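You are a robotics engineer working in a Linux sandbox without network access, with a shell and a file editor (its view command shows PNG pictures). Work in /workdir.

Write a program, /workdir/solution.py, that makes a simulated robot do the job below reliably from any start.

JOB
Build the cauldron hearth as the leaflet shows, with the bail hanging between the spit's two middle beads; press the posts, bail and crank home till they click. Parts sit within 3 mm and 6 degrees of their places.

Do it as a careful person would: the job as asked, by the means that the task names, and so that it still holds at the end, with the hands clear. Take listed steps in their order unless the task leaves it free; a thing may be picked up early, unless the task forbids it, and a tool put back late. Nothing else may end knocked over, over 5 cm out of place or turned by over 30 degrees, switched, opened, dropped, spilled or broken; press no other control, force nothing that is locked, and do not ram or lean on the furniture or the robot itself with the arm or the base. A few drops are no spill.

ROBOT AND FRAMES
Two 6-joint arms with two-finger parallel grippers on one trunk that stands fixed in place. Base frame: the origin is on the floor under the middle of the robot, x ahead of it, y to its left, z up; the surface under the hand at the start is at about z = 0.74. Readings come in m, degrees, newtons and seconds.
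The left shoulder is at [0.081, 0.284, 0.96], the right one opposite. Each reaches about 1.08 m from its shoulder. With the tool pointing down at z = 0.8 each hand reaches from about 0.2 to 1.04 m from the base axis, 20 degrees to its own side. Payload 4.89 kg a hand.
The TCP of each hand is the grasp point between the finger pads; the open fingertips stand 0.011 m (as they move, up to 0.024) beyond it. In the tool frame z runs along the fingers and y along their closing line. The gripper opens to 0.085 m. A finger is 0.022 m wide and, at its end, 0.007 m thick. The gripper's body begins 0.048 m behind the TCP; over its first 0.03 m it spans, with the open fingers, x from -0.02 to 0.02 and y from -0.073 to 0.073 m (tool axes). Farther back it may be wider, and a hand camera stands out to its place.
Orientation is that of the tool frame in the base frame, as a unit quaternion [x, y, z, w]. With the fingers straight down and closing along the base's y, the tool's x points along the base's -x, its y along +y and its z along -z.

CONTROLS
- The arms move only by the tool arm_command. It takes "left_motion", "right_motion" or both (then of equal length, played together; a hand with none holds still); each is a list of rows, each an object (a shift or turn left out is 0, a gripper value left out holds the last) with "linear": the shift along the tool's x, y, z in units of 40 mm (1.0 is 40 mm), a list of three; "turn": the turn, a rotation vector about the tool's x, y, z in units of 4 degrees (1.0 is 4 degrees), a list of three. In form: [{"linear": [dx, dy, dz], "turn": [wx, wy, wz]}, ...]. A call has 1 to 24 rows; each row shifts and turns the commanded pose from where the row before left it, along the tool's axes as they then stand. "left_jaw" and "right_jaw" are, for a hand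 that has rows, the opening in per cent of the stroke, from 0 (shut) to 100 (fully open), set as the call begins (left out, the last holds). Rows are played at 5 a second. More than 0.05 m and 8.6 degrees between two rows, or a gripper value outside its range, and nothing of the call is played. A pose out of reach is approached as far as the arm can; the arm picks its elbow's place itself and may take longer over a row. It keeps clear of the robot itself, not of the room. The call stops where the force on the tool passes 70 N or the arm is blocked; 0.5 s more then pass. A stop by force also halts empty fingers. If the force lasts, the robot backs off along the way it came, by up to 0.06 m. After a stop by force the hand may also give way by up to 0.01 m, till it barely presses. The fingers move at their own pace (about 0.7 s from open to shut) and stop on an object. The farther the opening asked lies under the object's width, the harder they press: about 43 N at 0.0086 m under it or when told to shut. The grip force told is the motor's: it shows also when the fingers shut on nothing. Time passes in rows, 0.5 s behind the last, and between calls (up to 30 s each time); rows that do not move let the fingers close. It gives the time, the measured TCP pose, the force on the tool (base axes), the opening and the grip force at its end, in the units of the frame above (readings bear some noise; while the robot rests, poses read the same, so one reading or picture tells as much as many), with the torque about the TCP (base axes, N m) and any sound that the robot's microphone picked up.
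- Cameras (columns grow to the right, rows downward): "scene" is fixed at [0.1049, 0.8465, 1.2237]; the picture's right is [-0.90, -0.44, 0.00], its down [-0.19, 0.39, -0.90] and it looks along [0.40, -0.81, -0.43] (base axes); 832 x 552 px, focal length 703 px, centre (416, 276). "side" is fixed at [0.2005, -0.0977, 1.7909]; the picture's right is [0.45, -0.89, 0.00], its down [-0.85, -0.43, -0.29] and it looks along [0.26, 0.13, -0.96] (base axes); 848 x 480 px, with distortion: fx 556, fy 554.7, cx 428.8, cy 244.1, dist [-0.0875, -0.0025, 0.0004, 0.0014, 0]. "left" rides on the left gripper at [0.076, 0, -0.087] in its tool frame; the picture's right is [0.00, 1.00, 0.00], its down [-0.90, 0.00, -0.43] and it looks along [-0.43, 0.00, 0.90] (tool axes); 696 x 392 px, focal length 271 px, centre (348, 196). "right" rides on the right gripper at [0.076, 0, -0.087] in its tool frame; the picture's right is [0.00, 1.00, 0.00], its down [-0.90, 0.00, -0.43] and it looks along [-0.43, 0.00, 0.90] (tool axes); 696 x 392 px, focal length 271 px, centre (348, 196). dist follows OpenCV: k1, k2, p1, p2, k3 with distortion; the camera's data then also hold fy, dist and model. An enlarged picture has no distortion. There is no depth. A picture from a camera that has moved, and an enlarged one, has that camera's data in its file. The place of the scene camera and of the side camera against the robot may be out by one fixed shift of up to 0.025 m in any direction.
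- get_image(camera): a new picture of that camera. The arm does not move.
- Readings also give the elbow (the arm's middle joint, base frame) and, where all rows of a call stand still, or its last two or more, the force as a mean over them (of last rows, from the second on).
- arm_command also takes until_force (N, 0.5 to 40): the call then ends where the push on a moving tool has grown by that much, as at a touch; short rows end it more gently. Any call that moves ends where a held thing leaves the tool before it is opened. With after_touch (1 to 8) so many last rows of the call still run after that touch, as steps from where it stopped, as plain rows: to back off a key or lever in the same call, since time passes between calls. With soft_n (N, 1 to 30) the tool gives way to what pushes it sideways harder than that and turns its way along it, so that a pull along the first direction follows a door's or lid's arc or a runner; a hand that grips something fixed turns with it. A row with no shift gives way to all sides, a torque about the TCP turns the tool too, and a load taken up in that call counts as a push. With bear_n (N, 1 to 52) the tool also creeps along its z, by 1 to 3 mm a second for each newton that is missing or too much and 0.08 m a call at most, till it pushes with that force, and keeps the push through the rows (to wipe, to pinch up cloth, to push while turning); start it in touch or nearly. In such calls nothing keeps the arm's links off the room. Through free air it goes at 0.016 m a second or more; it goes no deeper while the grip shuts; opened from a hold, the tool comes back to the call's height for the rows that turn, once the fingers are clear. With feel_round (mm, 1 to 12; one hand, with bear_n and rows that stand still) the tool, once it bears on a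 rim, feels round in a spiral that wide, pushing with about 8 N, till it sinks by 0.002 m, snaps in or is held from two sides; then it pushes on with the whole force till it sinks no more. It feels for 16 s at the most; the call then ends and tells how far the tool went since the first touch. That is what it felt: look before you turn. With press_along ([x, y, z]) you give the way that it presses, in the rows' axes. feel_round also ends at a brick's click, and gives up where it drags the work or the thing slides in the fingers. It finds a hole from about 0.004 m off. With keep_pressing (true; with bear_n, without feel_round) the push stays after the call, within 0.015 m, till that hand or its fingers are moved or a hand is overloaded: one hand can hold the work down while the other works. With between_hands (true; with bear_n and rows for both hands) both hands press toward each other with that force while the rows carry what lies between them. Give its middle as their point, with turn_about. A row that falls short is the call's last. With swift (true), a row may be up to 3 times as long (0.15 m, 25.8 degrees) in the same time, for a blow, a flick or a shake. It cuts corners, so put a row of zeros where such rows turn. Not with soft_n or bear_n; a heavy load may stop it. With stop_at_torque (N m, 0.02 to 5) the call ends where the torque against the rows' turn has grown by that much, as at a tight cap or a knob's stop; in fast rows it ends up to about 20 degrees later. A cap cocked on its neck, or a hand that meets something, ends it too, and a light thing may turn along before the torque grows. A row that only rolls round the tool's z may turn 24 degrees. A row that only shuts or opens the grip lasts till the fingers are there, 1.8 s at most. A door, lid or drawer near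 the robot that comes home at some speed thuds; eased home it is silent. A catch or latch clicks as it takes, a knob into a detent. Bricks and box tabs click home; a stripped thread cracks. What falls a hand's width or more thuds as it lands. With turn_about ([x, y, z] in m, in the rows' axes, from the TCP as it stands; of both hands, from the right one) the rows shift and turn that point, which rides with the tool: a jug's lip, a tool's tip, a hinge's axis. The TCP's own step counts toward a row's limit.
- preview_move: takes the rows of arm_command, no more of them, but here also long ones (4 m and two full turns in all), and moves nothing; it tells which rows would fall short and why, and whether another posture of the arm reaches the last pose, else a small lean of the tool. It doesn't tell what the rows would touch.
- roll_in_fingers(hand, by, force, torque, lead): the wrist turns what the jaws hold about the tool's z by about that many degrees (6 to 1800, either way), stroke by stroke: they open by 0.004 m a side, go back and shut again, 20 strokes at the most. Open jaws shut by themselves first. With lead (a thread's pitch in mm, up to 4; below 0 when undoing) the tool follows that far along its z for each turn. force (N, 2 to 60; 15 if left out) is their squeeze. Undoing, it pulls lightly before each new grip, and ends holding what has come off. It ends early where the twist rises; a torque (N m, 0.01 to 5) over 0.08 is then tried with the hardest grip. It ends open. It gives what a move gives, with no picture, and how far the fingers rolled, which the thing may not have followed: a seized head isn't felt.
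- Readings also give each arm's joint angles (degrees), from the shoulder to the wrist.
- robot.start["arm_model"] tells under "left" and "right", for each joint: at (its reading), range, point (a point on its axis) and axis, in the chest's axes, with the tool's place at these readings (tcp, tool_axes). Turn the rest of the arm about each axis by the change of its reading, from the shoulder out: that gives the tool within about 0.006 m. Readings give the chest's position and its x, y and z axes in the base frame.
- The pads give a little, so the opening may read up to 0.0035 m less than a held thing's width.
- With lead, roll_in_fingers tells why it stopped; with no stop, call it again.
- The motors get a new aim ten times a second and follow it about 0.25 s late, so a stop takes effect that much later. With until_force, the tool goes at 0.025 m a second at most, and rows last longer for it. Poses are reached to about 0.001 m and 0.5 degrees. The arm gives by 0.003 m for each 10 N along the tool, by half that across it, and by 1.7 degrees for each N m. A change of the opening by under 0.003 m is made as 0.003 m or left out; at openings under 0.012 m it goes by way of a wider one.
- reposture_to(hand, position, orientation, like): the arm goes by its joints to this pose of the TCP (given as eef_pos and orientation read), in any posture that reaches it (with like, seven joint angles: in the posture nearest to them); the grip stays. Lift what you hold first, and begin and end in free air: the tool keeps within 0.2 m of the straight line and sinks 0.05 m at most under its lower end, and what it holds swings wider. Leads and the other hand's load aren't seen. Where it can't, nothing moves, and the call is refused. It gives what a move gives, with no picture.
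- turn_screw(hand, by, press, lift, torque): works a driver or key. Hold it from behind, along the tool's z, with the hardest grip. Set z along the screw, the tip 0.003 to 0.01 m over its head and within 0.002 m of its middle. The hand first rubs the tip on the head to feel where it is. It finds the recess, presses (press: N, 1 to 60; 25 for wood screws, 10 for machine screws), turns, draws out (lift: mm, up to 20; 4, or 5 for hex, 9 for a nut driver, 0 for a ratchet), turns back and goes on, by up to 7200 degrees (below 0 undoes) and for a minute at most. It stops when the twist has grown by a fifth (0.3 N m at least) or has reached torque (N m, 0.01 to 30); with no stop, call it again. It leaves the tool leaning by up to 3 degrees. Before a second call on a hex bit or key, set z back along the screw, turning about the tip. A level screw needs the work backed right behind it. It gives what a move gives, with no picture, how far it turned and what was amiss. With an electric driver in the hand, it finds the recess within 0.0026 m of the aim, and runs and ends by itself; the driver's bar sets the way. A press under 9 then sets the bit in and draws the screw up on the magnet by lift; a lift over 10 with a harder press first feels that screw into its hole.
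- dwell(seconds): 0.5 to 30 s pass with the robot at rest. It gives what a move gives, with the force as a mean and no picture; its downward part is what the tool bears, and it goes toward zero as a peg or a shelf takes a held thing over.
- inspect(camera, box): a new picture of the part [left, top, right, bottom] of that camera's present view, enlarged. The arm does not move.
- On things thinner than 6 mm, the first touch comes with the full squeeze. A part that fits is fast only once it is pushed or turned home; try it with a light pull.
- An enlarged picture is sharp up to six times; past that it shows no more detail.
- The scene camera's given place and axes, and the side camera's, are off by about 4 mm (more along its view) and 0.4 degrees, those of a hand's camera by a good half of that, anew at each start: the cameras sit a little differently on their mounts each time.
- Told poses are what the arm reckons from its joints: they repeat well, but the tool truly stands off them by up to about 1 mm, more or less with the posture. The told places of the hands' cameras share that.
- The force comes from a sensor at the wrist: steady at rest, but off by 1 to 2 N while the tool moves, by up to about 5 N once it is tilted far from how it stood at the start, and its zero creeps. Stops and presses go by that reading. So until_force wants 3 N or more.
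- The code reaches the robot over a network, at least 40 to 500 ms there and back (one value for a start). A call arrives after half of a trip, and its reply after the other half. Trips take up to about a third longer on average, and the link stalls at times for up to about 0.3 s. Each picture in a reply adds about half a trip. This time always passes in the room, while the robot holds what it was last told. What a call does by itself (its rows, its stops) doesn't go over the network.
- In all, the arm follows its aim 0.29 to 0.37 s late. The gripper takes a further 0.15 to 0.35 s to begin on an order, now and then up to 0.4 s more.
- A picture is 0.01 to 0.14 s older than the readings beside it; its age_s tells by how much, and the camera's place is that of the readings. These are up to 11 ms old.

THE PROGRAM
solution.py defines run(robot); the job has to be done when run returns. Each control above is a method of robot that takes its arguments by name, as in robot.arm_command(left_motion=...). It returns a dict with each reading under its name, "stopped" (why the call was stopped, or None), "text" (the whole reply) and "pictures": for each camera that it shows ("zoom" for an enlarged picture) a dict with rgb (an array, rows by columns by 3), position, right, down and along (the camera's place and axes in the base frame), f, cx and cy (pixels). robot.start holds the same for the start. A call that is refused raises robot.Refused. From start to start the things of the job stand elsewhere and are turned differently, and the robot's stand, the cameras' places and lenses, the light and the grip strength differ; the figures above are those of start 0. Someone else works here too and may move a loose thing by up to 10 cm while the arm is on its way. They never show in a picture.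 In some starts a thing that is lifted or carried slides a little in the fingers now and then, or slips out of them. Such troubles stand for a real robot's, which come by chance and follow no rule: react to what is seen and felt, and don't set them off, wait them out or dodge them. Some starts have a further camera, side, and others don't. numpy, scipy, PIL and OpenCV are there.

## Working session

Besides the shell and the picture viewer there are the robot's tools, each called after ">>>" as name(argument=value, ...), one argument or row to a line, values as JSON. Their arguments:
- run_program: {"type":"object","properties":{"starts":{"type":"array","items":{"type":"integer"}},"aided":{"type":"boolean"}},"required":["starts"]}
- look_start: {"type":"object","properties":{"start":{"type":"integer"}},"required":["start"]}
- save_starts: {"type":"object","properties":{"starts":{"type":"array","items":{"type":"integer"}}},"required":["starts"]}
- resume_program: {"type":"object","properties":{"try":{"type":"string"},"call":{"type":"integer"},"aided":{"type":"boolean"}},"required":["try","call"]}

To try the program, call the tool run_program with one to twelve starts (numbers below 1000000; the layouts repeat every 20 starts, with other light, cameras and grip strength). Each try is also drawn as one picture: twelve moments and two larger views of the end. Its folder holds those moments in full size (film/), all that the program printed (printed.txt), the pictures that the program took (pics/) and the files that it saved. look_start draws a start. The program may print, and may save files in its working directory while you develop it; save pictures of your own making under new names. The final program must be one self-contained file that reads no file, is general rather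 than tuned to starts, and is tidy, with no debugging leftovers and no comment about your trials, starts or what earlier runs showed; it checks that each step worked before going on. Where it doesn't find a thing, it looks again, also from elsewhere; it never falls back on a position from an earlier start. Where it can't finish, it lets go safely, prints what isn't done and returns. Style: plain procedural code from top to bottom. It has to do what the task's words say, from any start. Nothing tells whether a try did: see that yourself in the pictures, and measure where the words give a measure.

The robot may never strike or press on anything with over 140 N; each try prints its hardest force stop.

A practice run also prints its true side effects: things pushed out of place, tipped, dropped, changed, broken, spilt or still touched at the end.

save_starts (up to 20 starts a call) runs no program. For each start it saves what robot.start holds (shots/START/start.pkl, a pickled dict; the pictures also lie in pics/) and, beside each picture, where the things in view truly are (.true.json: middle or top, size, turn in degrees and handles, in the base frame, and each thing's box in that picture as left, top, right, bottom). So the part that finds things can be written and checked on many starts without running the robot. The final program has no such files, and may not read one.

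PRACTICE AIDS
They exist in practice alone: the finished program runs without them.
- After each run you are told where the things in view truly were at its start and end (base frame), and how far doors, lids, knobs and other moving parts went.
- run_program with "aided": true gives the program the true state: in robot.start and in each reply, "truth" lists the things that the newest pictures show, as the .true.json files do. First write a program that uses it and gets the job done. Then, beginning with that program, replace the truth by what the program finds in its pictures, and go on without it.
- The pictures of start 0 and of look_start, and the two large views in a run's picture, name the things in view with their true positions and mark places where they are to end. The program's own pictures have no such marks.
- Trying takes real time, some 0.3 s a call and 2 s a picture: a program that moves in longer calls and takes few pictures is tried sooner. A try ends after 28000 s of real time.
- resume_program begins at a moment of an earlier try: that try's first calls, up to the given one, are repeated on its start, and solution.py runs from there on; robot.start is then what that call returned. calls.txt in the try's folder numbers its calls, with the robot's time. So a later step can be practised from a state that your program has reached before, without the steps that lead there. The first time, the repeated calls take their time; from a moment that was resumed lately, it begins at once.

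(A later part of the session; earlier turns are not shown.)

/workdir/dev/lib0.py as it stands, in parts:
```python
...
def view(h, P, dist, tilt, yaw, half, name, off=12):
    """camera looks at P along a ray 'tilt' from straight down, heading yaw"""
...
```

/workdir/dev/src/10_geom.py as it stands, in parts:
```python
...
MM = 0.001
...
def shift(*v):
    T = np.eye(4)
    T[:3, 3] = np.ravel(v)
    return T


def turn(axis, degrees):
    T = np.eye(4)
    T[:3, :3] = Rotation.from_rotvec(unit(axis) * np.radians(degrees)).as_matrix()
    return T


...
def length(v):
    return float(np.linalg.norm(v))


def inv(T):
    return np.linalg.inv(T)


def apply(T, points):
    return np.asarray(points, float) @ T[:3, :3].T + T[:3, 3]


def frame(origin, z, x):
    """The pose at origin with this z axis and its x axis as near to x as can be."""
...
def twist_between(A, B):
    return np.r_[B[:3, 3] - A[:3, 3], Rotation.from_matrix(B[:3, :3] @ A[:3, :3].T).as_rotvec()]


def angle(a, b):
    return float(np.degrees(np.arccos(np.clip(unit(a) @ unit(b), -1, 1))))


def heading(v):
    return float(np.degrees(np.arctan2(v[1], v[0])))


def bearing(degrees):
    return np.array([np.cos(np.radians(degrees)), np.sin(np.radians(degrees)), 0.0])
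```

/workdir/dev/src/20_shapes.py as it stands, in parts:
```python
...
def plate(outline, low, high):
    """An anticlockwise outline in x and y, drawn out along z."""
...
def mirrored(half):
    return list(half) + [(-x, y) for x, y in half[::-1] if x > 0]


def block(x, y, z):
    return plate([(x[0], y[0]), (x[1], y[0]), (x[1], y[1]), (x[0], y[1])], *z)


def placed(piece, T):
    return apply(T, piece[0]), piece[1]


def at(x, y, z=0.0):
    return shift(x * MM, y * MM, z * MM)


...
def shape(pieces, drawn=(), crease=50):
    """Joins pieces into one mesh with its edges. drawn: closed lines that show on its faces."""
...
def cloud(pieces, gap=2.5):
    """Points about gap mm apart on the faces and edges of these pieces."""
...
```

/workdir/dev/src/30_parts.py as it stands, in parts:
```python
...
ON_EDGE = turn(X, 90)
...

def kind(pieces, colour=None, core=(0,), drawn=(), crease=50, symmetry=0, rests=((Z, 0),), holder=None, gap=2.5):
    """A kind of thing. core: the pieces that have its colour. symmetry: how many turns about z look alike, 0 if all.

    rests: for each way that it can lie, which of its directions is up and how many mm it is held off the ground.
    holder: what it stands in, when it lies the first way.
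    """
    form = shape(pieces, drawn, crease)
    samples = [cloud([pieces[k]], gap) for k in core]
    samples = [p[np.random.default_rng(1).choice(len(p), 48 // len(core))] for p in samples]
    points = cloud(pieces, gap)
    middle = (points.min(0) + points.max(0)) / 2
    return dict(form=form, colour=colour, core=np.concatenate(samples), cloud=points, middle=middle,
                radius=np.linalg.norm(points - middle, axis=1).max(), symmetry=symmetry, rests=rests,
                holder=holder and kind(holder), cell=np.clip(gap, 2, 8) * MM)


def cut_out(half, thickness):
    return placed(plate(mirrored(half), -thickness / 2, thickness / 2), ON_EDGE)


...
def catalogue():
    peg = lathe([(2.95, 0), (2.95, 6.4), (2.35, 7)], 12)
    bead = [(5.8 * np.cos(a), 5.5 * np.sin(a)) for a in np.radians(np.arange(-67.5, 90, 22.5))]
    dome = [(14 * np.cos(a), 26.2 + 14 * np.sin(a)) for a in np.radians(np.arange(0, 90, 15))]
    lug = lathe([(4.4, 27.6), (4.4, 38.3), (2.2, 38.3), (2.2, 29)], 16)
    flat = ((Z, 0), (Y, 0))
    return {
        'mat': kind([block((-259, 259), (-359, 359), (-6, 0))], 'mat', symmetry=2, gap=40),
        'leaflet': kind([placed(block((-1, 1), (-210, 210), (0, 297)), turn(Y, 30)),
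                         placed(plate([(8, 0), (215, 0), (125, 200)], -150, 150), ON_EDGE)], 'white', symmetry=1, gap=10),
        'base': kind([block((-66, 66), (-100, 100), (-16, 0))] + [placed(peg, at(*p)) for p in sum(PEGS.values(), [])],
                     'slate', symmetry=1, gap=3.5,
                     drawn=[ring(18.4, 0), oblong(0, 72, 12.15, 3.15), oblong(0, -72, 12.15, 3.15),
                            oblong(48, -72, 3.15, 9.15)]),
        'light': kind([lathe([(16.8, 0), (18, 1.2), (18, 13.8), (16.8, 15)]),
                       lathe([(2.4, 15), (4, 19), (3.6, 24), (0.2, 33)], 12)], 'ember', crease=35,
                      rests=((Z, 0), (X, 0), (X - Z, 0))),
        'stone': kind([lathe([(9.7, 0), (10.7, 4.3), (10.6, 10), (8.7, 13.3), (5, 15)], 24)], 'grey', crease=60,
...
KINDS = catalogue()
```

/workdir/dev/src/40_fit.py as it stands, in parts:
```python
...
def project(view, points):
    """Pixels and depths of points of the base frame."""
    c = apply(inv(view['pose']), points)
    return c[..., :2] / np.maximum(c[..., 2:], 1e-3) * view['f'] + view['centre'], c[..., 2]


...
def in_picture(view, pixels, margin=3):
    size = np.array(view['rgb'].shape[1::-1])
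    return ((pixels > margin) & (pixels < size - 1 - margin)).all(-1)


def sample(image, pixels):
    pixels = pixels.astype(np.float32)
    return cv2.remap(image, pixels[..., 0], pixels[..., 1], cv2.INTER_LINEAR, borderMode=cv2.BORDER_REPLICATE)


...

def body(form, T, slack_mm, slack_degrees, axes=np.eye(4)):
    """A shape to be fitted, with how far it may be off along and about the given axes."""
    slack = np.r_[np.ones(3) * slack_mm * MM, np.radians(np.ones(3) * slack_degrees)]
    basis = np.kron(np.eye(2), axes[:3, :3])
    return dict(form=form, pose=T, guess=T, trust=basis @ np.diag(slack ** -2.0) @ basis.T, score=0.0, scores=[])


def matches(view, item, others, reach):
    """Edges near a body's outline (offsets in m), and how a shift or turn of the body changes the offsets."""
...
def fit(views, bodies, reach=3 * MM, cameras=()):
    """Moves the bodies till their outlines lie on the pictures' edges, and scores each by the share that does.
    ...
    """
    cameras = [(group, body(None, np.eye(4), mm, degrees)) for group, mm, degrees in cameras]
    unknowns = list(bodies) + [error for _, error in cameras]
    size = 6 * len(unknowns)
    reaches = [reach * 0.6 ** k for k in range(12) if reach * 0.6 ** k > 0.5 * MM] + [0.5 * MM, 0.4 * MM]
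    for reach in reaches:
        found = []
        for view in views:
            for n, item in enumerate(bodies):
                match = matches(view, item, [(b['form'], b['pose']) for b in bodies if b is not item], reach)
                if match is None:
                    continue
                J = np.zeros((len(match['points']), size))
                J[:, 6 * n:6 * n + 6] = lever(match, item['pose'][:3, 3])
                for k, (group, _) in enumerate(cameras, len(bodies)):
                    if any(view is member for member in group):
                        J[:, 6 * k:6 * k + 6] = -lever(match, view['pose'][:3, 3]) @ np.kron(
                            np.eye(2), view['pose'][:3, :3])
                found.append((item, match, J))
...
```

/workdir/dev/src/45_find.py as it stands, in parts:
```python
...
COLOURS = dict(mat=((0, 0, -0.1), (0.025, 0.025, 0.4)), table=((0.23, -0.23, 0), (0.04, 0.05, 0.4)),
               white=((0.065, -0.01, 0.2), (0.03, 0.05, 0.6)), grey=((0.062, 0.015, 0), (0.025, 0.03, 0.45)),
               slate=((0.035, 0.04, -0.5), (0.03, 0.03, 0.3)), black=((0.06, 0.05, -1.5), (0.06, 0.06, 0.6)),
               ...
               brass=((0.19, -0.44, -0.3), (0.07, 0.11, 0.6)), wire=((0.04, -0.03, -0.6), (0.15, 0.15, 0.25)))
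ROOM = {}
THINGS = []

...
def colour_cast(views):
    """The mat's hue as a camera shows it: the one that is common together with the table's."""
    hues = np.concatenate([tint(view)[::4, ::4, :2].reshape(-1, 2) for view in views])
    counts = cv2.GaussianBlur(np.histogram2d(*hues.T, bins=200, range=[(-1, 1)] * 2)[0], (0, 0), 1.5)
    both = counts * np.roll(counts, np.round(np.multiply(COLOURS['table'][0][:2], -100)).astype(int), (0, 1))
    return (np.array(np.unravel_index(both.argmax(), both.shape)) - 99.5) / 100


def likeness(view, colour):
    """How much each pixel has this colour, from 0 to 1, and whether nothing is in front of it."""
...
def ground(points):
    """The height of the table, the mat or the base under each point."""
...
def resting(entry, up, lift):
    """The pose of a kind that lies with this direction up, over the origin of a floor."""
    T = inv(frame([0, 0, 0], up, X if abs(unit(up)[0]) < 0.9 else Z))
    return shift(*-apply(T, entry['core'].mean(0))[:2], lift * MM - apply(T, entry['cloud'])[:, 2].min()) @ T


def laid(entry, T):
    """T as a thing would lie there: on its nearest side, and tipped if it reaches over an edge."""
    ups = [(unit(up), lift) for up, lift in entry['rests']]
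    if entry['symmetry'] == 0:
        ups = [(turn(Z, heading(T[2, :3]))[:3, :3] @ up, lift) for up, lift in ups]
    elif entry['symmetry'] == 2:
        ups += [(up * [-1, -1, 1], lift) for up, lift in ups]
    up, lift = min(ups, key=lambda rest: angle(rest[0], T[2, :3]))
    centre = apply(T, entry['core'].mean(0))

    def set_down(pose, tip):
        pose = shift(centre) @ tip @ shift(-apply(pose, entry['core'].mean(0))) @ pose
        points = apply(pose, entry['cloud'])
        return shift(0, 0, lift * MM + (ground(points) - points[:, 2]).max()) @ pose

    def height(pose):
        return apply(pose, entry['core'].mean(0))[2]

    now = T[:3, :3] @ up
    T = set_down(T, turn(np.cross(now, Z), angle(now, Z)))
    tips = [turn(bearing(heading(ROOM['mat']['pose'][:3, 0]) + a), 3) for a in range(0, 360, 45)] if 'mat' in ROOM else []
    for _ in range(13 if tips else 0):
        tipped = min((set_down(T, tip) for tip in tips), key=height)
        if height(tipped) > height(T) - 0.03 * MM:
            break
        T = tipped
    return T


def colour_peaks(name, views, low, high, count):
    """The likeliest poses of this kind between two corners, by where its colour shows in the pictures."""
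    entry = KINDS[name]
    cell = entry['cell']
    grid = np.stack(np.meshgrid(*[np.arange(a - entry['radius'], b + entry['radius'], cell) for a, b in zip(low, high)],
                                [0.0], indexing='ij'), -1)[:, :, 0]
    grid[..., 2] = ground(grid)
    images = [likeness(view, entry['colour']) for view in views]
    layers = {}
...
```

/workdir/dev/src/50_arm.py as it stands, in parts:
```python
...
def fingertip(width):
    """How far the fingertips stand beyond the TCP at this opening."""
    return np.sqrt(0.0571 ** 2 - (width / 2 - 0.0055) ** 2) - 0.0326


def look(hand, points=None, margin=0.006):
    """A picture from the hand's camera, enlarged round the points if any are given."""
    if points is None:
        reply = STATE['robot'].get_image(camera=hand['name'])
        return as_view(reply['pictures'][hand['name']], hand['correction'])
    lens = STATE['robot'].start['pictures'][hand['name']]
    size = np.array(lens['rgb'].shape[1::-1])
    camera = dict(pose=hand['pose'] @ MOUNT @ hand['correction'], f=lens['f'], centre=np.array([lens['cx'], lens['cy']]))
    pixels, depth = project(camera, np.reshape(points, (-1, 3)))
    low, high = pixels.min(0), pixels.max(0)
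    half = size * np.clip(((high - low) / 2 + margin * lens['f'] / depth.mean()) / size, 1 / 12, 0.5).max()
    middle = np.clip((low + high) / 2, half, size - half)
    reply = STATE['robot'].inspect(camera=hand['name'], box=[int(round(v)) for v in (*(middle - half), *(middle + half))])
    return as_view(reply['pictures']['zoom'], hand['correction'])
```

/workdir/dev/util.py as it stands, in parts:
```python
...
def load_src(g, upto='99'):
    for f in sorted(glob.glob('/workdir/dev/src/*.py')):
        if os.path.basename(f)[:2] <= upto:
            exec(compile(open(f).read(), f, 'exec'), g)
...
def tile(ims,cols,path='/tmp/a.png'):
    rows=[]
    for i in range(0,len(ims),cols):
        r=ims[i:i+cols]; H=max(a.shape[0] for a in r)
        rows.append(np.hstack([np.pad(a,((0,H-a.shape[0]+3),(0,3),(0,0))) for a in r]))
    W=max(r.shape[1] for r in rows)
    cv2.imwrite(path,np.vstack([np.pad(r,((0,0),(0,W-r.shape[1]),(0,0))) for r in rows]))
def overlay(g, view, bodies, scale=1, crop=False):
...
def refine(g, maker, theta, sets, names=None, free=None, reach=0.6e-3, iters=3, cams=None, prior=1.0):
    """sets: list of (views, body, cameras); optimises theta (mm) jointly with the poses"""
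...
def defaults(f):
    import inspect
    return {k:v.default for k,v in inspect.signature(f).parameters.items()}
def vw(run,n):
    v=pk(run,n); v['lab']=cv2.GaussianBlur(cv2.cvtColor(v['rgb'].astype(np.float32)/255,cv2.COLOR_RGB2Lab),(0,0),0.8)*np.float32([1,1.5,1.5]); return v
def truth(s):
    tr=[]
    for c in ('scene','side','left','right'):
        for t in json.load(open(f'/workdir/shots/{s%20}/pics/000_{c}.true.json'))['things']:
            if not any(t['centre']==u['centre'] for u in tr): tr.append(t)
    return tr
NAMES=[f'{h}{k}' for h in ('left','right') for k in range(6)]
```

```bash
cd /workdir/dev; python3 - <<'E'
p='/workdir/dev/src/45_find.py'; s=open(p).read()
s=s[:s.index('def colour_peaks')]
s+='''def plan_grid(low, high, cell):
    return np.stack(np.meshgrid(*[np.arange(a, b, cell) for a, b in zip(low, high)], [0.0], indexing='ij'), -1)[:, :, 0]


def agreement(views, images, points):
    """From 0 to 1, how well all the views that see each point show the images' colour there."""
    seen = np.array([sample(image, project(view, points)[0]) for view, image in zip(views, images)])
    logs = np.log(seen[..., 0] + 0.1) * seen[..., 1]
    return np.exp((logs.sum(0) + 0.1 * np.log(0.1)) / (seen[..., 1].sum(0) + 0.1)) - 0.1


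def patch(views, colour, z):
    """The points of the largest patch of this colour at this height."""
    grid = plan_grid(*WORKSPACE, 3 * MM) + z * Z
    lit = (agreement(views, [likeness(view, colour) for view in views], grid) > 0.3).astype(np.uint8)
    lit = cv2.morphologyEx(cv2.morphologyEx(lit, cv2.MORPH_CLOSE, np.ones((3, 3))), cv2.MORPH_OPEN, np.ones((5, 5)))
    labels = cv2.connectedComponents(lit)[1]
    return grid[labels == np.bincount(labels[labels > 0], minlength=1).argmax()]


def squared_up(points):
    """The pose in the middle of the tightest rectangle round level points, its x axis away from the robot."""
    middle, _, degrees = cv2.minAreaRect(np.float32(points[:, :2]))
    return shift(*middle, points[0, 2]) @ turn(Z, (degrees + 45) % 90 - 45)


def colour_peaks(name, views, low, high, count):
    """The likeliest poses of this kind between two corners, by where its colour shows in the pictures."""
    entry, cell = KINDS[name], 2.5 * MM
    grid = plan_grid(np.subtract(low, entry['radius']), np.add(high, entry['radius']), cell)
    grid[..., 2] = ground(grid)
    images = [likeness(view, entry['colour']) for view in views]
    layers = {}

    def values(points, cells):
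        steps = np.round(points / [cell, cell, 2 * cell]).astype(int)
        for k in set(steps[:, 2]) - set(layers):
            layers[k] = np.pad(agreement(views, images, grid + 2 * cell * k * Z), 60)
        return np.array([layers[k][cells[0] + i + 60, cells[1] + j + 60] for i, j, k in steps])

    support = sum(agreement(views, [likeness(view, colour) for view in views], grid) for colour in ('mat', 'table', 'slate'))
    support = cv2.morphologyEx(np.uint8(support > 0.3), cv2.MORPH_CLOSE, np.ones((29, 29)))
    peaks = []
    for up, lift in entry['rests']:
        rest = resting(entry, up, lift)
        core, points = apply(rest, entry['core']), apply(rest, entry['cloud'])
        span = np.linalg.norm(points[:, :2], axis=1).max()
        ways = np.array([bearing(a) for a in range(0, 360, 15)])
        halo = points[(points @ ways.T).argmax(0)] + 3 * cell * ways
        halo[:, 2] = np.median(core[:, 2])
        lit = values(core[::6] * Z, np.indices(support.shape)).max(0) > 0.15
        cells = np.nonzero(cv2.dilate(np.uint8(lit), np.ones((int(min(span, 0.02) * 2 / cell) | 1,) * 2)) & support)
        full = 360 if angle(up, Z) % 180 > 1 else 360 / entry['symmetry'] if entry['symmetry'] else 1
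        turns = [turn(Z, a) for a in np.arange(0, full, np.degrees(2 * cell / span))]
        scores = np.array([values(apply(T, core), cells).mean(0) - np.sort(values(apply(T, halo), cells), 0)[-4:].mean(0)
                           for T in turns])
        best, places = scores.max(0), grid[cells]
        for _ in range(count if len(best) else 0):
            k = best.argmax()
            if best[k] > 0.05:
                peaks.append((best[k], shift(places[k]) @ turns[scores[:, k].argmax()] @ rest))
            best[np.linalg.norm(places - places[k], axis=1) < 0.02] = 0
    return sorted(peaks, key=lambda peak: -peak[0])
'''
s=s.replace("ROOM = {}\n","WORKSPACE = np.array([[0.15, -0.65], [1.05, 0.65]])\nROOM = {}\n")
open(p,'w').write(s)
p='/workdir/dev/src/30_parts.py'; s=open(p).read()
s=s.replace(", cell=np.clip(gap, 2, 8) * MM)",")")
s=s.replace("""kind([placed(block((-1, 1), (-210, 210), (0, 297)), turn(Y, 30)),
                         placed(plate([(8, 0), (215, 0), (125, 200)], -150, 150), ON_EDGE)], 'white', symmetry=1, gap=10),""","""kind([placed(block((0, 3), (-210, 210), (8, 305)), turn(Y, 30)), block((0, 198), (-210, 210), (0, 4)),
                         placed(plate([(8, 4), (190, 4), (125, 200)], -150, 150), ON_EDGE)], 'white', symmetry=1, gap=10),""")
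open(p,'w').write(s)
E
cat > t.py <<'E'
from util import *
load_src(globals()); G=globals()
import time
AP=pickle.load(open('/tmp/allposes.pkl','rb'))
def load(s):
    V=[vw(f'010_start{s}',n) for n in NAMES]
    for g in (V[:6],V[6:]):
        cam=dict(cast=colour_cast(g))
        for v in g: v['camera']=cam
    return V
def leaf(w=210,h=305,l=8,d=198,fw=210,fz=4,f0=0): return shape([placed(block((0, 3), (-w, w), (l, h)), turn(Y, 30)), block((f0, d), (-fw, fw), (0, fz))])
if __name__=='__main__':
  ims=[]
  for s in map(int,sys.argv[1:]):
    V=load(s); ROOM.clear(); ROOM['table']=0.74
    B=[T for k,T in AP[s] if k=='base'][0]
    rel=lambda T:(np.round((inv(B)@T)[:3,3]*1e3).tolist(),round(heading((inv(B)@T)[:3,0]),1))
    t=time.time()
    P=patch(V,'mat',0.746); M=squared_up(P); M=M@shift(apply(inv(M),P)[:,0].min()+0.259,0,0)
    Bb=squared_up(patch(V,'slate',0.762))
    W=apply(inv(M),patch(V,'white',0.75)); f=np.percentile(W[:,0],0.5); y=W[W[:,0]<f+0.03,1]
    L=M@shift(f,(y.min()+y.max())/2,0)
    print(s,rel(M),rel(Bb),rel(L),round(time.time()-t,1))
    l=body(leaf(),B@at(130,0,-16),[10,10,0.3],[0.1,0.1,2]); fit(V,[l],8e-3); print(rel(l['pose']),l['score'])
    if s in (0,4):
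        refine(G,leaf,defaults(leaf),[(V,l,[])],reach=4e-3,prior=5)
        ims+=[overlay(G,V[k],[l]) for k in (0,1,6)]
  tile(ims,2)
E
python3 t.py 0 1 2 3 4 5 6 7 8 9
```

```text
0 ([69.0, -0.0, -17.0], 0.1) ([-5.0, 0.0, -1.0], 0.1) ([131.0, 93.0, -17.0], 0.1) 1.0
([130.0, -1.0, -13.0], -0.1) 0.6405354142189026
{'w': '209.64±0.09', 'h': '305.00±5.00', 'l': '11.21±0.42', 'd': '205.40±0.58', 'fw': '209.64±0.15', 'fz': '1.50±0.36', 'f0': '2.42±0.29'}
  score [0.78 0.91 0.88 0.87 0.52 0.57 0.48 0.65] [0.6124 0.0412 0.7504]
1 ([69.0, 1.0, -16.0], 0.4) ([-2.0, 1.0, 0.0], 1.0) ([132.0, 68.0, -16.0], 0.4) 0.9
([131.0, -0.0, -16.0], 0.8) 0.5234652757644653
2 ([73.0, 1.0, -16.0], 0.3) ([1.0, -1.0, 0.0], 0.1) ([133.0, 58.0, -16.0], 0.3) 0.9
([134.0, 2.0, -16.0], 0.1) 0.546509861946106
3 ([76.0, -0.0, -16.0], 0.6) ([4.0, -2.0, -0.0], 0.3) ([137.0, 60.0, -16.0], 0.6) 0.9
([137.0, 1.0, -16.0], 0.7) 0.5391901135444641
4 ([74.0, -3.0, -16.0], -0.0) ([-4.0, -3.0, -0.0], -0.0) ([136.0, 60.0, -17.0], -0.0) 0.9
([133.0, -3.0, -16.0], 0.2) 0.5934115648269653
{'w': '211.01±0.09', 'h': '305.00±5.00', 'l': '6.93±0.37', 'd': '197.05±0.51', 'fw': '211.27±0.12', 'fz': '1.73±0.28', 'f0': '0.90±0.29'}
  score [0.48 0.6  0.53 0.54 0.87 0.83 0.79 0.78] [ 0.6633 -0.1087  0.7476]
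5 ([70.0, -1.0, -16.0], -0.0) ([-5.0, -1.0, 0.0], 0.0) ([133.0, 100.0, -16.0], -0.0) 0.9
([132.0, -1.0, -15.0], -0.1) 0.6876664161682129
6 ([69.0, -0.0, -16.0], 0.0) ([-10.0, -2.0, 0.0], 0.0) ([128.0, 67.0, -16.0], 0.0) 0.9
([129.0, -1.0, -16.0], 0.3) 0.5866002440452576
7 ([70.0, -1.0, -17.0], -0.1) ([-1.0, -0.0, -0.0], -0.1) ([133.0, 61.0, -17.0], -0.1) 0.9
([131.0, -0.0, -14.0], -0.1) 0.6314055323600769
8 ([70.0, -1.0, -16.0], -0.2) ([-2.0, 1.0, -0.0], -3.0) ([133.0, 67.0, -16.0], -0.2) 0.9
([133.0, -1.0, -16.0], 0.1) 0.5920386910438538
9 ([73.0, 1.0, -16.0], 0.0) ([-3.0, -0.0, -0.0], 0.0) ([132.0, 70.0, -16.0], 0.0) 0.9
([132.0, 0.0, -15.0], 0.4) 0.5821774005889893
```

View /tmp/a.png

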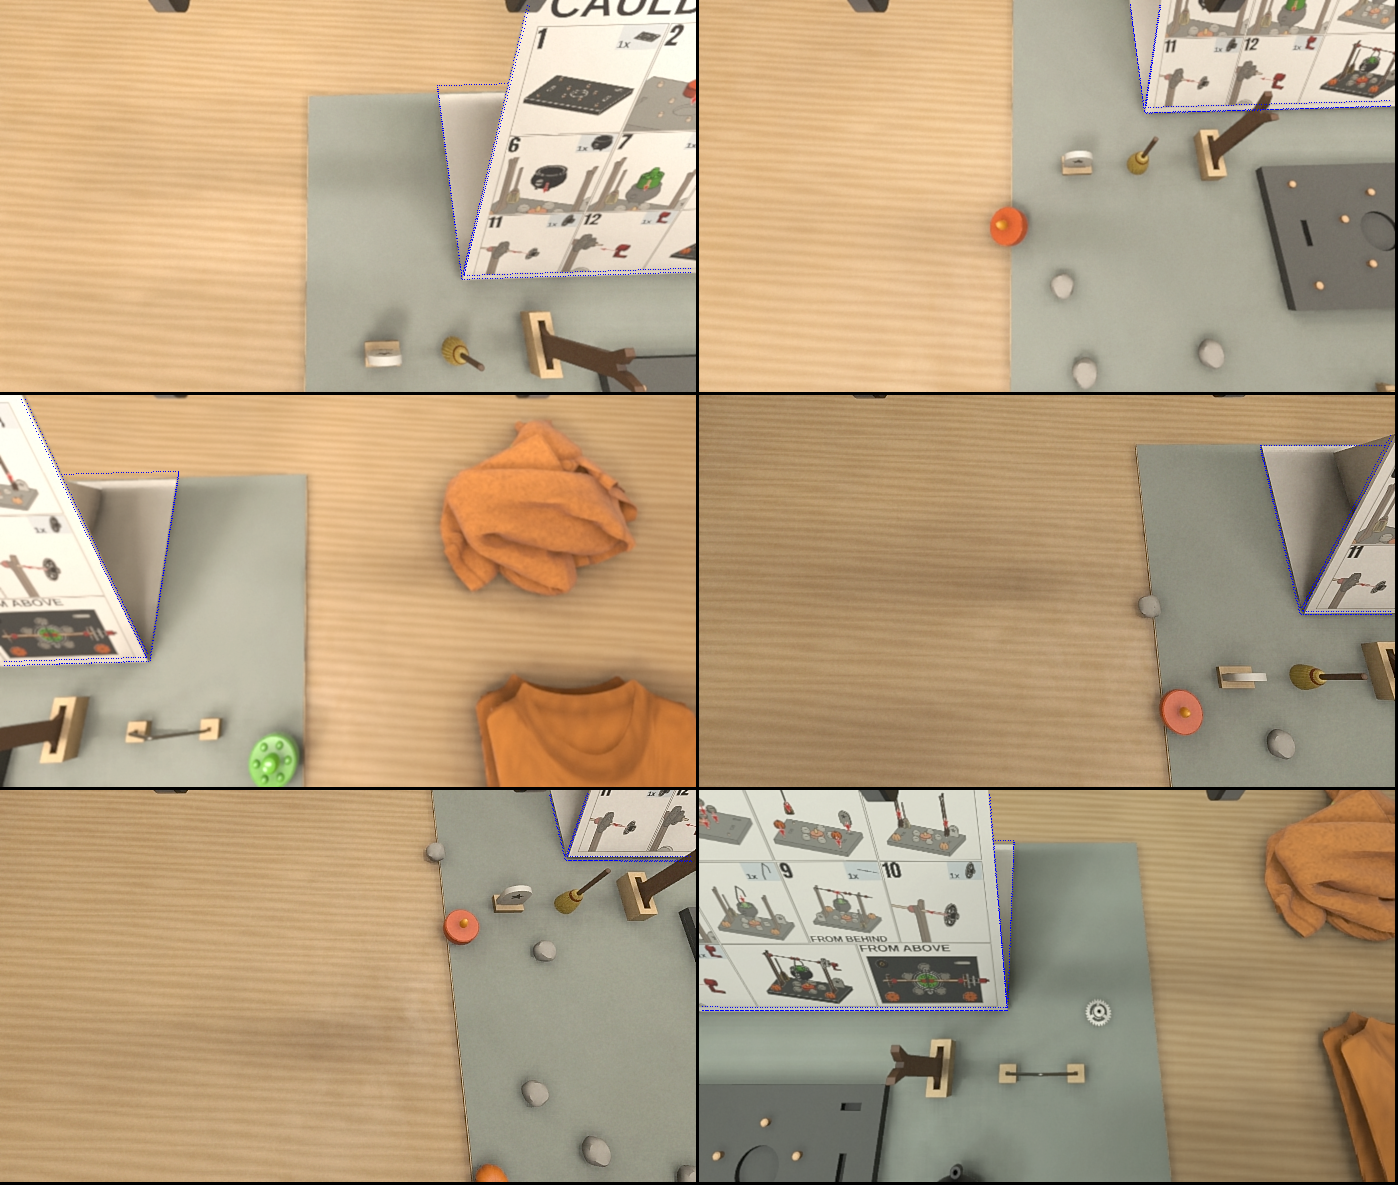

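```bash
cd /workdir/dev; python3 - <<'E'
p='/workdir/dev/src/30_parts.py'; s=open(p).read()
s=s.replace("block((0, 198), (-210, 210), (0, 4))","block((0, 197), (-210, 210), (0, 2))").replace("[(8, 4), (190, 4), (125, 200)]","[(8, 2), (190, 2), (125, 200)]")
open(p,'w').write(s)
p='/workdir/dev/src/40_fit.py'; s=open(p).read()
s=s.replace('''def body(form, T, slack_mm, slack_degrees, axes=np.eye(4)):
    """A shape to be fitted, with how far it may be off along and about the given axes."""''','''def body(form, T, slack_mm, slack_degrees, axes=np.eye(4), only_in=None):
    """A shape to be fitted, with how far it may be off along and about the given axes."""''')
s=s.replace("score=0.0, scores=[])","only_in=only_in)")
s=s.replace('''            for n, item in enumerate(bodies):
                match = matches(view, item, [(b['form'], b['pose']) for b in bodies if b is not item], reach)
''','''            present = [b for b in bodies if b['only_in'] is None or b['only_in'] is view]
            for item in present:
                n = [b is item for b in bodies].index(True)
                match = matches(view, item, [(b['form'], b['pose']) for b in present if b is not item], reach)
''')
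open(p,'w').write(s)
p='/workdir/dev/src/50_arm.py'; s=open(p).read()
s=s.replace('''def look(hand''','''def fingers(width):
    """The shape of the two fingers in the tool's frame."""
    tip, inner = fingertip(width) / MM, width / 2 / MM
    corner = [(6.5 + 4.5 * np.cos(a), tip - 4.5 + 4.5 * np.sin(a)) for a in np.radians(np.arange(0, 91, 22.5))]
    pad = plate(mirrored([(11, tip - 37.2)] + corner), inner, inner + 6.6)
    back = block((-9.3, 9.3), (tip - 46, tip - 6.7), (inner + 6.6, inner + 13))
    return shape([placed(piece, turn(Z, a) @ ON_EDGE) for piece in (pad, back) for a in (0, 180)])


def look(hand''')
open(p,'w').write(s)
E
cat > t1.py <<'E'
from t import *
ims=[]
for s in range(10):
    V=load(s); B=[T for k,T in AP[s] if k=='base'][0]
    tb=[t for t in truth(s) if t['name']=='hearth base'][0]
    F=[vw(f'010_start{s}',h+'_fingers') for h in ('left','right')]
    fb=[body(fingers(f['width']),f['tool'],0.05,0.02,only_in=f) for f in F]
    for f,b in zip(F,fb): fit([f],[b],6e-3,[([f],3,0.05)])
    for f,g in zip(F,(V[:6],V[6:])):
        for v in g: v['pose']=v['told']@inv(f['told'])@f['pose']
    b=body(KINDS['base']['form'],B,5,[0.1,0.1,3])
    fit(V+F,[b]+fb,3e-3,[(V[:6]+F[:1],3,0.3),(V[6:]+F[1:],3,0.3)])
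    k=np.array([1e3]*3+[57.3]*3)
    print(s,(b['pose'][:3,3]-[*tb['centre'][:2],0.762])*1e3,round(b['score'],2),[round(x['score'],2) for x in fb],*[np.round(twist_between(np.eye(4),inv(f['told'])@f['pose'])*k,2) for f in F])
    if s<2: ims+=[overlay(G,f,[x]) for f,x in zip(F,fb)]
tile(ims,2)
E
python3 t1.py
```

```text
0 [ 1.0331 -0.5505  0.1863] 0.88 [0.85, 0.84] [-0.68  0.31  1.95 -0.16  0.17 -0.08] [ 1.44 -1.36  4.66 -0.28 -0.21  0.05]
1 [ 0.0241  0.5677 -0.0901] 0.86 [0.87, 0.86] [ 0.76  1.02  0.47 -0.41 -0.1   0.01] [-4.03  0.94  0.31  0.12  0.3   0.03]
2 [-0.0238 -0.9524  0.4024] 0.9 [0.86, 0.81] [-0.1   0.23  2.11  0.    0.05  0.  ] [-1.24  1.46 -3.86  0.31 -0.06 -0.04]
3 [ 0.5838  0.2775 -0.1489] 0.88 [0.83, 0.81] [ 0.19 -1.77  0.53  0.   -0.26 -0.14] [ 2.02 -3.95 -1.38  0.08  0.23  0.23]
4 [0.6198 0.2776 0.1802] 0.85 [0.89, 0.84] [ 0.71 -1.11  4.36  0.22 -0.1   0.22] [ 0.67  0.06 -1.62 -0.    0.28  0.17]
5 [ 0.44    0.2364 -0.2707] 0.86 [0.86, 0.83] [-0.48 -1.74 -1.31 -0.24  0.15  0.1 ] [ 1.69  0.58  0.14 -0.07  0.02 -0.06]
6 [-0.0037  0.0263 -0.3106] 0.88 [0.88, 0.82] [ 0.41  1.91  4.19 -0.24 -0.07  0.02] [-1.09  2.02 -4.4   0.05  0.23  0.36]
7 [0.7625 0.5115 0.0673] 0.88 [0.8, 0.84] [-0.79 -0.06  2.31 -0.02  0.15 -0.1 ] [ 0.69 -0.48  2.98 -0.19  0.01  0.02]
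8 [0.8841 0.1865 0.1586] 0.86 [0.85, 0.85] [ 1.   -0.56 -1.01 -0.14  0.1   0.04] [ 1.28  1.24  4.42 -0.14 -0.32 -0.06]
9 [ 0.5929 -0.2194  0.264 ] 0.89 [0.88, 0.83] [-0.61 -1.23  1.29 -0.32 -0.01  0.15] [-3.43  0.7  -1.06  0.05  0.13 -0.04]
```

View /tmp/a.png

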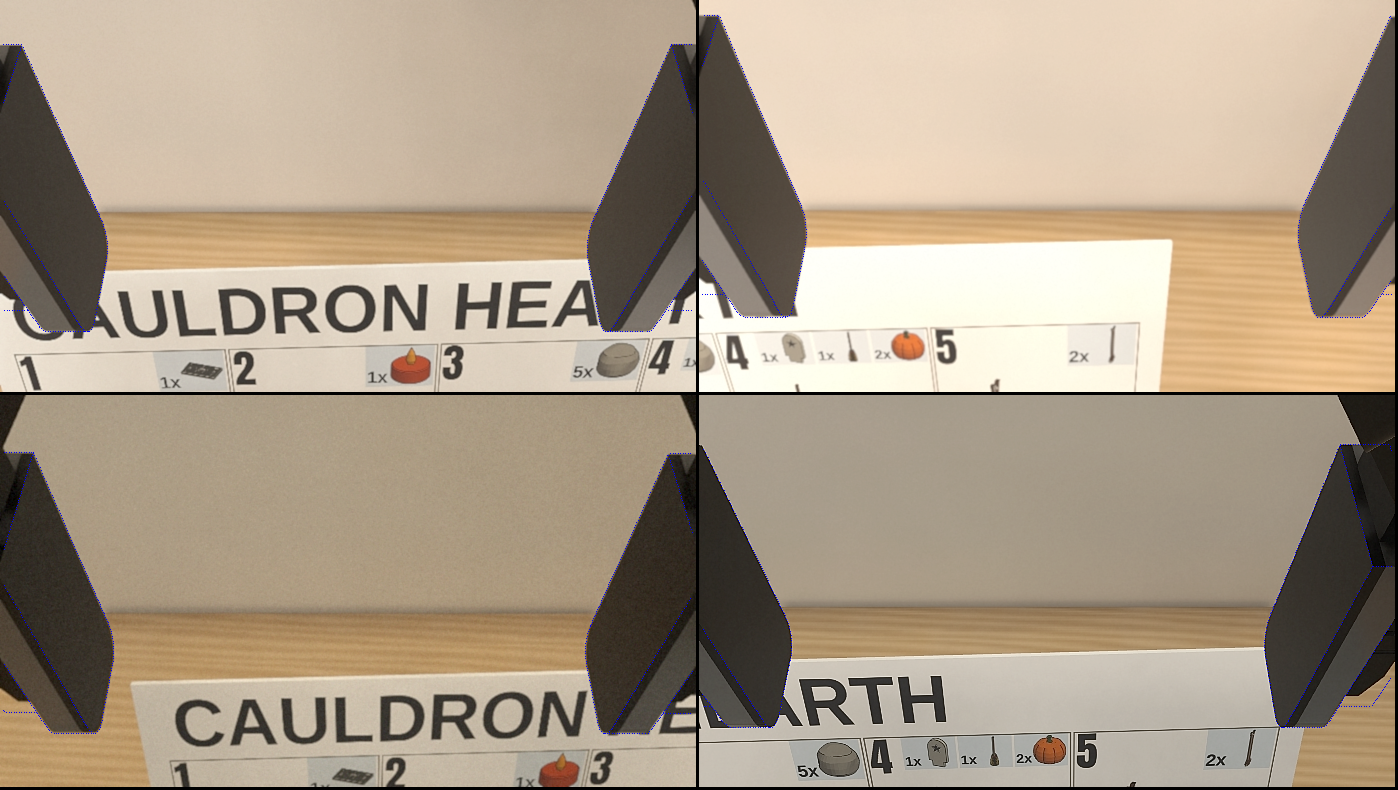

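```bash
cd /workdir/dev; cat >> src/45_find.py <<'E'


def middle_of(thing):
    return apply(thing['pose'], KINDS[thing['name']]['middle'])


def examine(name, T, views, reach=4 * MM):
    """Fits a thing that rests near T to the pictures that show it best, and gives its pose and its score."""
    entry = KINDS[name]
    middle = apply(T, entry['middle'])
    views = [view for view in views if in_picture(view, project(view, middle)[0], 10)]
    views = sorted(views, key=lambda view: project(view, middle)[1] / view['f'])[:4]
    for reach in (reach, 1.5 * MM):
        item = body(entry['form'], laid(entry, T), [4, 4, 1], [4, 4, 20])
        fit(views, [item], reach)
        T = item['pose']
    return T, item['score']
E
cat > t2.py <<'E'
from t import *
def prep(s):
    V=load(s); B=[T for k,T in AP[s] if k=='base'][0]
    F=[vw(f'010_start{s}',h+'_fingers') for h in ('left','right')]
    fb=[body(fingers(f['width']),f['tool'],0.05,0.02,only_in=f) for f in F]
    for f,b in zip(F,fb): fit([f],[b],6e-3,[([f],3,0.05)])
    for f,g in zip(F,(V[:6],V[6:])):
        for v in g: v['pose']=v['told']@inv(f['told'])@f['pose']
    b=body(KINDS['base']['form'],B,5,[0.1,0.1,3])
    fit(V+F,[b]+fb,3e-3,[(V[:6]+F[:1],3,0.3),(V[6:]+F[1:],3,0.3)])
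    B=b['pose']; ROOM.clear(); ROOM.update(table=B[2,3]-0.022,mat=dict(pose=B@at(70,0,-16)),base=dict(pose=B))
    for v in V: v['screens']=[(KINDS['leaflet']['form'],B@at(132,0,-16))]
    return V,B
def who(s,name,T):
    c=KINDS[name]['core'].mean(0)
    d=[(length((apply(T,c)-apply(U,KINDS[k]['core'].mean(0)))[:2]),k) for k,U in AP[s]]; d,k=min(d); return f'{k[:6] if k!=name else "OK"}{d*1e3:.0f}' if d<0.02 else '-'
if __name__=='__main__':
  for s in map(int,sys.argv[1:]):
    V,B=prep(s); print('start',s)
    for name in list(KINDS)[3:]:
        t=time.time(); n=max(1,len([T for k,T in AP[s] if k==name])); P=colour_peaks(name,V,*WORKSPACE,n+2)[:3*n+6]; t1=time.time()
        R=[(sc,)+examine(name,T,V) for sc,T in P]
        R.sort(key=lambda r:-r[2])
        print(f'{name:11s}',round(t1-t,1),round(time.time()-t1,1),' '.join(f'{sc*100:.0f}|{e*100:.0f}:{who(s,name,T)}/{angle(T[:3,2],Z):.0f}' for sc,T,e in R[:n+6]))
E
python3 t2.py 0 > /tmp/o0 & python3 t2.py 3 > /tmp/o3; wait; cat /tmp/o0 /tmp/o3
```

```text
start 0
light       2.4 0.5 26|83:OK2/22 28|42:OK1/128 6|30:-/113 27|28:OK11/86 6|22:-/91 6|19:-/98 5|18:-/8
stone       2.1 0.8 55|76:OK1/5 54|69:OK1/9 56|68:OK1/4 54|68:OK1/169 51|66:OK1/15 57|65:OK1/176 23|63:little5/25 56|63:OK3/167 51|62:OK1/176 33|61:OK1/4 7|57:-/87
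pumpkin     2.0 0.5 44|90:OK2/150 26|89:OK2/139 27|85:OK1/2 40|84:OK1/34 32|84:OK1/107 49|70:OK1/92 7|44:light4/16 8|42:light6/117
broom       2.3 0.3 33|83:OK1/0 32|20:OK6/94 21|13:OK15/101 18|12:OK17/92
headstone   3.3 0.3 24|34:stone16/94 32|20:stone1/5 24|19:stone13/85 31|19:stone4/2 25|16:stone12/85 28|16:stone3/1
post        5.7 0.3 26|43:OK2/0 32|35:OK1/1 27|15:-/2 18|11:-/2 23|4:-/90 27|4:-/92 22|2:-/90 24|2:-/90
cauldron    2.2 0.3 41|72:OK1/1 10|8:-/7 11|8:-/2
plug        2.3 0.3 32|64:OK1/1 46|26:OK1/88 12|19:-/91 6|13:-/89
bail        3.6 0.3 26|80:OK1/1 15|18:-/92 21|16:-/90 15|12:-/90 21|12:-/4 14|4:-/2
spit        2.4 0.6 43|89:OK1/90 28|88:OK1/90 16|51:-/90 23|44:-/90 24|14:-/94 26|14:-/93
big gear    2.9 0.6 43|55:OK4/14 30|48:OK3/166 40|47:OK4/164 10|26:broom7/8 14|25:broom8/168 9|25:broom5/167 6|23:-/166
little gear 1.9 0.6 62|36:stone3/177 75|36:stone2/173 77|35:stone2/179 60|34:stone2/178 61|34:stone1/172 54|34:stone2/15 74|33:stone2/173
crank       1.9 0.6 41|52:-/90 42|44:spit1/175 26|39:spit1/10 44|36:-/12 39|35:-/98 25|30:spit5/93 22|29:-/172
start 3
light       2.4 0.3 40|70:OK2/1 44|38:OK1/146 44|24:OK1/88 6|9:-/89
stone       2.0 0.9 36|89:OK1/4 37|75:OK1/170 33|72:little1/4 48|71:OK1/3 36|70:little2/173 52|70:OK1/169 33|69:OK0/172 34|68:OK1/16 46|67:OK1/7 46|67:little3/90 49|64:OK1/167
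pumpkin     2.0 0.4 38|90:OK0/134 43|88:OK0/137 33|87:OK1/146 38|85:OK1/31 31|82:OK1/1 47|65:OK1/78 10|41:-/84 8|20:-/89
broom       2.4 0.3 27|85:OK1/0 32|41:big ge3/97 11|20:big ge9/17 32|15:OK6/93 19|11:OK15/97
headstone   3.3 0.3 28|24:stone3/5 27|21:stone2/5 24|21:stone2/2 24|18:stone13/89 22|17:stone15/94 22|14:stone13/96
post        5.3 0.3 31|61:OK2/0 31|31:OK1/0 20|25:-/85 20|24:-/89 19|14:-/92 12|13:-/1 20|8:-/92 16|0:-/0
cauldron    2.3 0.3 36|83:OK0/0 20|15:-/5 17|11:-/5
plug        2.2 0.3 32|71:OK2/1 44|27:OK3/92 16|21:OK18/88 11|16:OK16/92
bail        3.5 0.3 28|85:OK0/1 25|42:-/2 16|21:cauldr19/87 16|18:-/91 20|15:-/90 16|13:-/6
spit        2.4 0.6 45|93:OK1/90 24|83:OK1/90 25|53:-/90 25|21:-/92 28|17:-/90 17|15:-/89
big gear    3.0 0.7 26|59:OK3/12 25|41:OK8/171 30|40:OK9/172 6|30:-/7 8|28:-/169 8|26:broom6/172 8|23:-/176
little gear 1.9 0.6 46|74:OK2/9 64|37:stone1/174 72|36:stone2/175 57|36:stone2/176 77|36:stone1/173 72|36:stone2/172 49|34:stone3/12
crank       1.9 0.6 46|81:-/82 49|53:-/97 43|45:-/176 46|43:-/8 26|39:-/94 24|38:spit3/6 38|37:spit2/163
```

```bash
cd /workdir/dev; cat > t3.py <<'E'
from t2 import *
ims=[]
for s in (0,3,4):
    V,B=prep(s)
    for name in ('headstone','post'):
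      T=[T for k,T in AP[s] if k==name][0]
      for v in V:
        uv,z=project(v,apply(T,KINDS[name]['middle']))
        if in_picture(v,uv,50):
            u,w=uv.astype(int); L=likeness(v,KINDS[name]['colour'])[...,0]
            a=overlay(G,v,[body(KINDS[name]['form'],T,1,1)])[::-1,::-1][w-50:w+50,u-50:u+50]; b=np.repeat((L[w-50:w+50,u-50:u+50,None]*255).astype(np.uint8),3,2)
            ims.append(cv2.resize(np.vstack([a,b]),None,fx=1.4,fy=1.4))
tile(ims,10)
E
python3 t3.py
```

```text
(no output)
```

View /tmp/a.png

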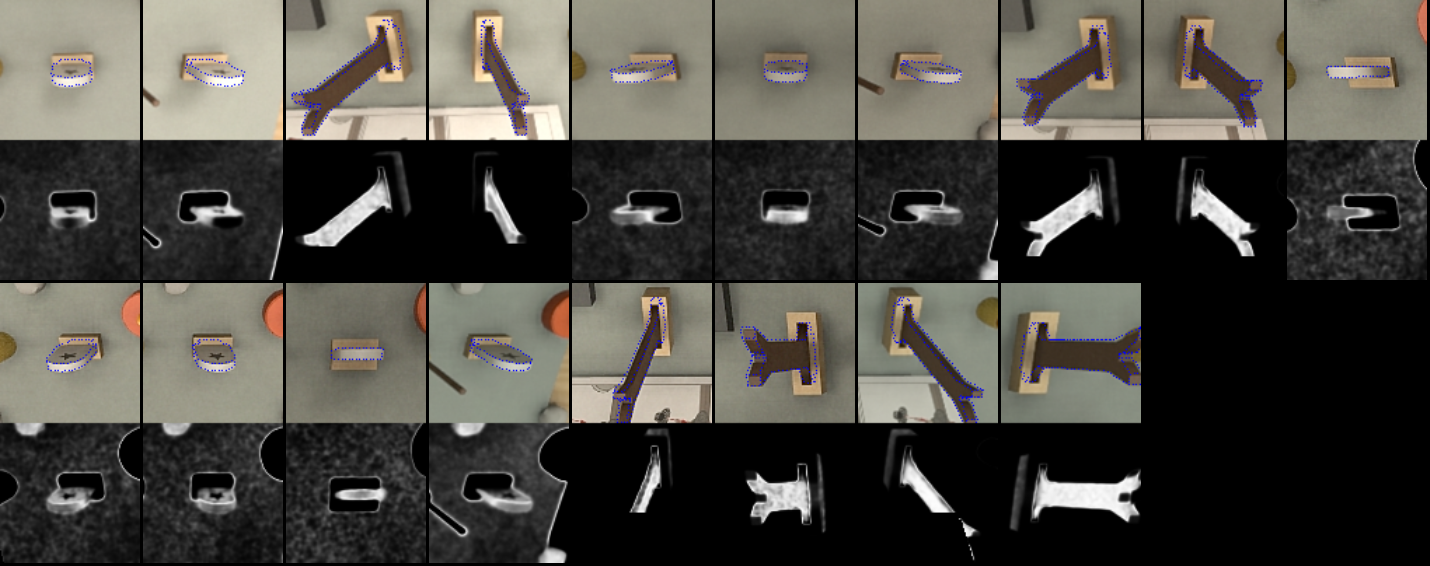

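```bash
cd /workdir/dev; python3 - <<'E'
p='/workdir/dev/src/30_parts.py'; s=open(p).read()
a=s.index("    form = shape(pieces, drawn, crease)"); b=s.index("def cut_out")
s=s[:a]+'''    inner = []
    for k in core:
        points = cloud([pieces[k]], gap)
        for corners, _ in holder:
            points = points[((points < corners.min(0) - MM) | (points > corners.max(0) + MM)).any(1)]
        for point in points[np.random.default_rng(1).choice(len(points), 48 // len(core))]:
            inner.append(points[np.linalg.norm(points - point, axis=1) < 8 * MM].mean(0))
    points = cloud(pieces, gap)
    middle = (points.min(0) + points.max(0)) / 2
    return dict(form=shape(pieces, drawn, crease), colour=colour, core=np.array(inner), cloud=points, middle=middle,
                radius=np.linalg.norm(points - middle, axis=1).max(), symmetry=symmetry, rests=rests,
                holder=holder and dict(kind(holder), whole=shape(pieces + holder, drawn, crease)))


'''+s[b:]
s=s.replace("holder=None, gap=2.5","holder=(), gap=2.5")
open(p,'w').write(s)
p='/workdir/dev/src/45_find.py'; s=open(p).read()
s=s.replace("white=((0.065, -0.01, 0.2), (0.03, 0.05, 0.6))","white=((0.07, -0.02, 0.1), (0.025, 0.06, 0.6))")
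s=s.replace('''        item = body(entry['form'], laid(entry, T), [4, 4, 1], [4, 4, 20])
''','''        item = body(entry['holder']['whole'] if housed(entry, T) else entry['form'], laid(entry, T), [4, 4, 1], [4, 4, 20])
''')
s=s.replace('''def laid(entry, T):''','''def housed(entry, T):
    """Whether a thing that rests at T stands in its holder."""
    return bool(entry['holder']) and angle(entry['rests'][0][0], T[2, :3]) < 25


def laid(entry, T):''')
s=s.replace("for _ in range(13 if tips else 0):","for _ in range(0 if housed(entry, T) else 13):").replace(" if 'mat' in ROOM else []","")
s=s.replace("np.degrees(2 * cell / span))]","min(20, np.degrees(1.5 * cell / span)))]")
open(p,'w').write(s)
E
sed -i 's/P=colour_peaks(name,V,\*WORKSPACE,n+2)\[:3\*n+6\]/P=colour_peaks(name,V,*WORKSPACE,8)/; s/R\[:n+6\]/R[:n+4]/' t2.py
python3 t2.py 0 > /tmp/o0 & python3 t2.py 3 > /tmp/o3; wait; cat /tmp/o0 /tmp/o3
```

```text
start 0
light       2.3 0.6 30|82:OK1/22 28|34:OK11/84 31|34:OK0/128 5|27:-/9 6|21:-/95
stone       1.9 0.8 69|77:OK1/1 70|68:OK1/8 72|68:OK1/3 69|67:OK1/13 69|67:OK1/169 70|66:OK1/176 27|62:little4/19 70|62:OK0/177 46|61:OK1/6
pumpkin     2.0 0.4 33|97:OK2/163 53|92:OK1/121 50|86:OK1/21 34|83:OK1/2 30|74:OK2/98 56|69:OK1/94
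broom       2.3 0.6 48|83:OK0/0 7|36:big ge6/2 18|30:big ge6/96 8|28:-/92 38|19:OK5/93
headstone   3.2 0.7 39|79:OK1/0 24|30:-/4 22|29:little6/3 32|29:stone3/2 23|20:stone7/10
post        5.9 0.7 50|85:OK1/0 57|74:OK2/0 22|40:-/90 22|39:-/88 44|32:-/2 22|29:-/2
cauldron    2.2 0.6 46|72:OK1/1 10|16:-/1 16|10:-/2 7|10:-/4 11|8:-/1
plug        2.2 0.3 37|64:OK1/1 48|25:OK1/89 10|19:-/91 6|13:-/88
bail        3.2 1.0 37|67:OK1/1 17|30:-/94 17|24:base14/93 26|18:-/4 18|18:-/92
spit        2.4 1.9 77|71:OK1/91 34|71:OK1/91 39|36:-/90 18|34:-/90 20|29:-/89
big gear    3.1 1.4 48|55:OK4/14 45|47:OK4/165 33|42:OK3/176 12|26:broom7/8 6|25:-/9
little gear 2.0 1.5 33|56:OK6/33 33|48:OK6/162 45|43:OK7/165 73|36:stone2/174 66|36:stone4/176
crank       2.1 1.9 52|73:-/99 13|45:spit16/78 52|43:-/12 8|42:-/166 47|40:-/170
start 3
light       2.3 0.3 48|70:OK2/1 49|40:OK2/146 49|28:OK1/90 5|10:-/89 12|9:-/86
stone       2.0 0.9 47|91:OK1/5 45|74:OK1/169 45|72:OK1/24 40|72:little0/4 69|70:OK1/169 46|70:OK0/173 65|69:OK1/4 43|68:little2/173 66|66:OK1/168
pumpkin     2.0 0.4 39|88:OK1/136 46|85:OK1/31 52|84:OK0/168 45|80:OK1/1 46|76:OK1/99 54|68:OK1/98
broom       2.2 0.6 40|85:OK1/0 35|39:big ge4/95 14|24:-/96 14|20:big ge9/20 11|18:big ge17/99
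headstone   2.9 0.7 38|81:OK0/1 13|39:-/1 24|25:little9/4 19|24:stone3/6 20|21:stone7/1
post        5.3 0.5 59|77:OK1/0 61|74:OK0/0 21|34:-/94 22|26:-/90 14|22:-/0 11|15:-/2
cauldron    2.2 0.6 41|83:OK0/0 10|17:-/2 21|17:-/2 9|15:-/5 24|13:-/2
plug        2.3 0.4 35|72:OK2/1 49|28:OK3/92 9|24:-/92 16|21:OK18/88 9|19:OK17/94
bail        3.1 0.9 40|84:OK0/1 29|46:-/4 16|21:cauldr19/90 19|21:cauldr16/87 20|19:-/92
spit        2.4 2.0 31|81:OK1/90 75|74:OK1/90 38|44:-/88 38|39:-/90 17|38:-/90
big gear    3.2 1.6 32|46:OK3/169 26|44:OK3/18 23|39:OK8/172 6|32:post8/171 7|27:-/4
little gear 1.9 1.5 48|68:OK3/4 42|62:OK4/173 56|62:OK2/173 58|39:stone2/173 83|37:stone0/172
crank       2.0 2.2 62|82:-/82 59|59:-/7 53|52:-/86 49|43:-/177 27|43:spit2/7
```

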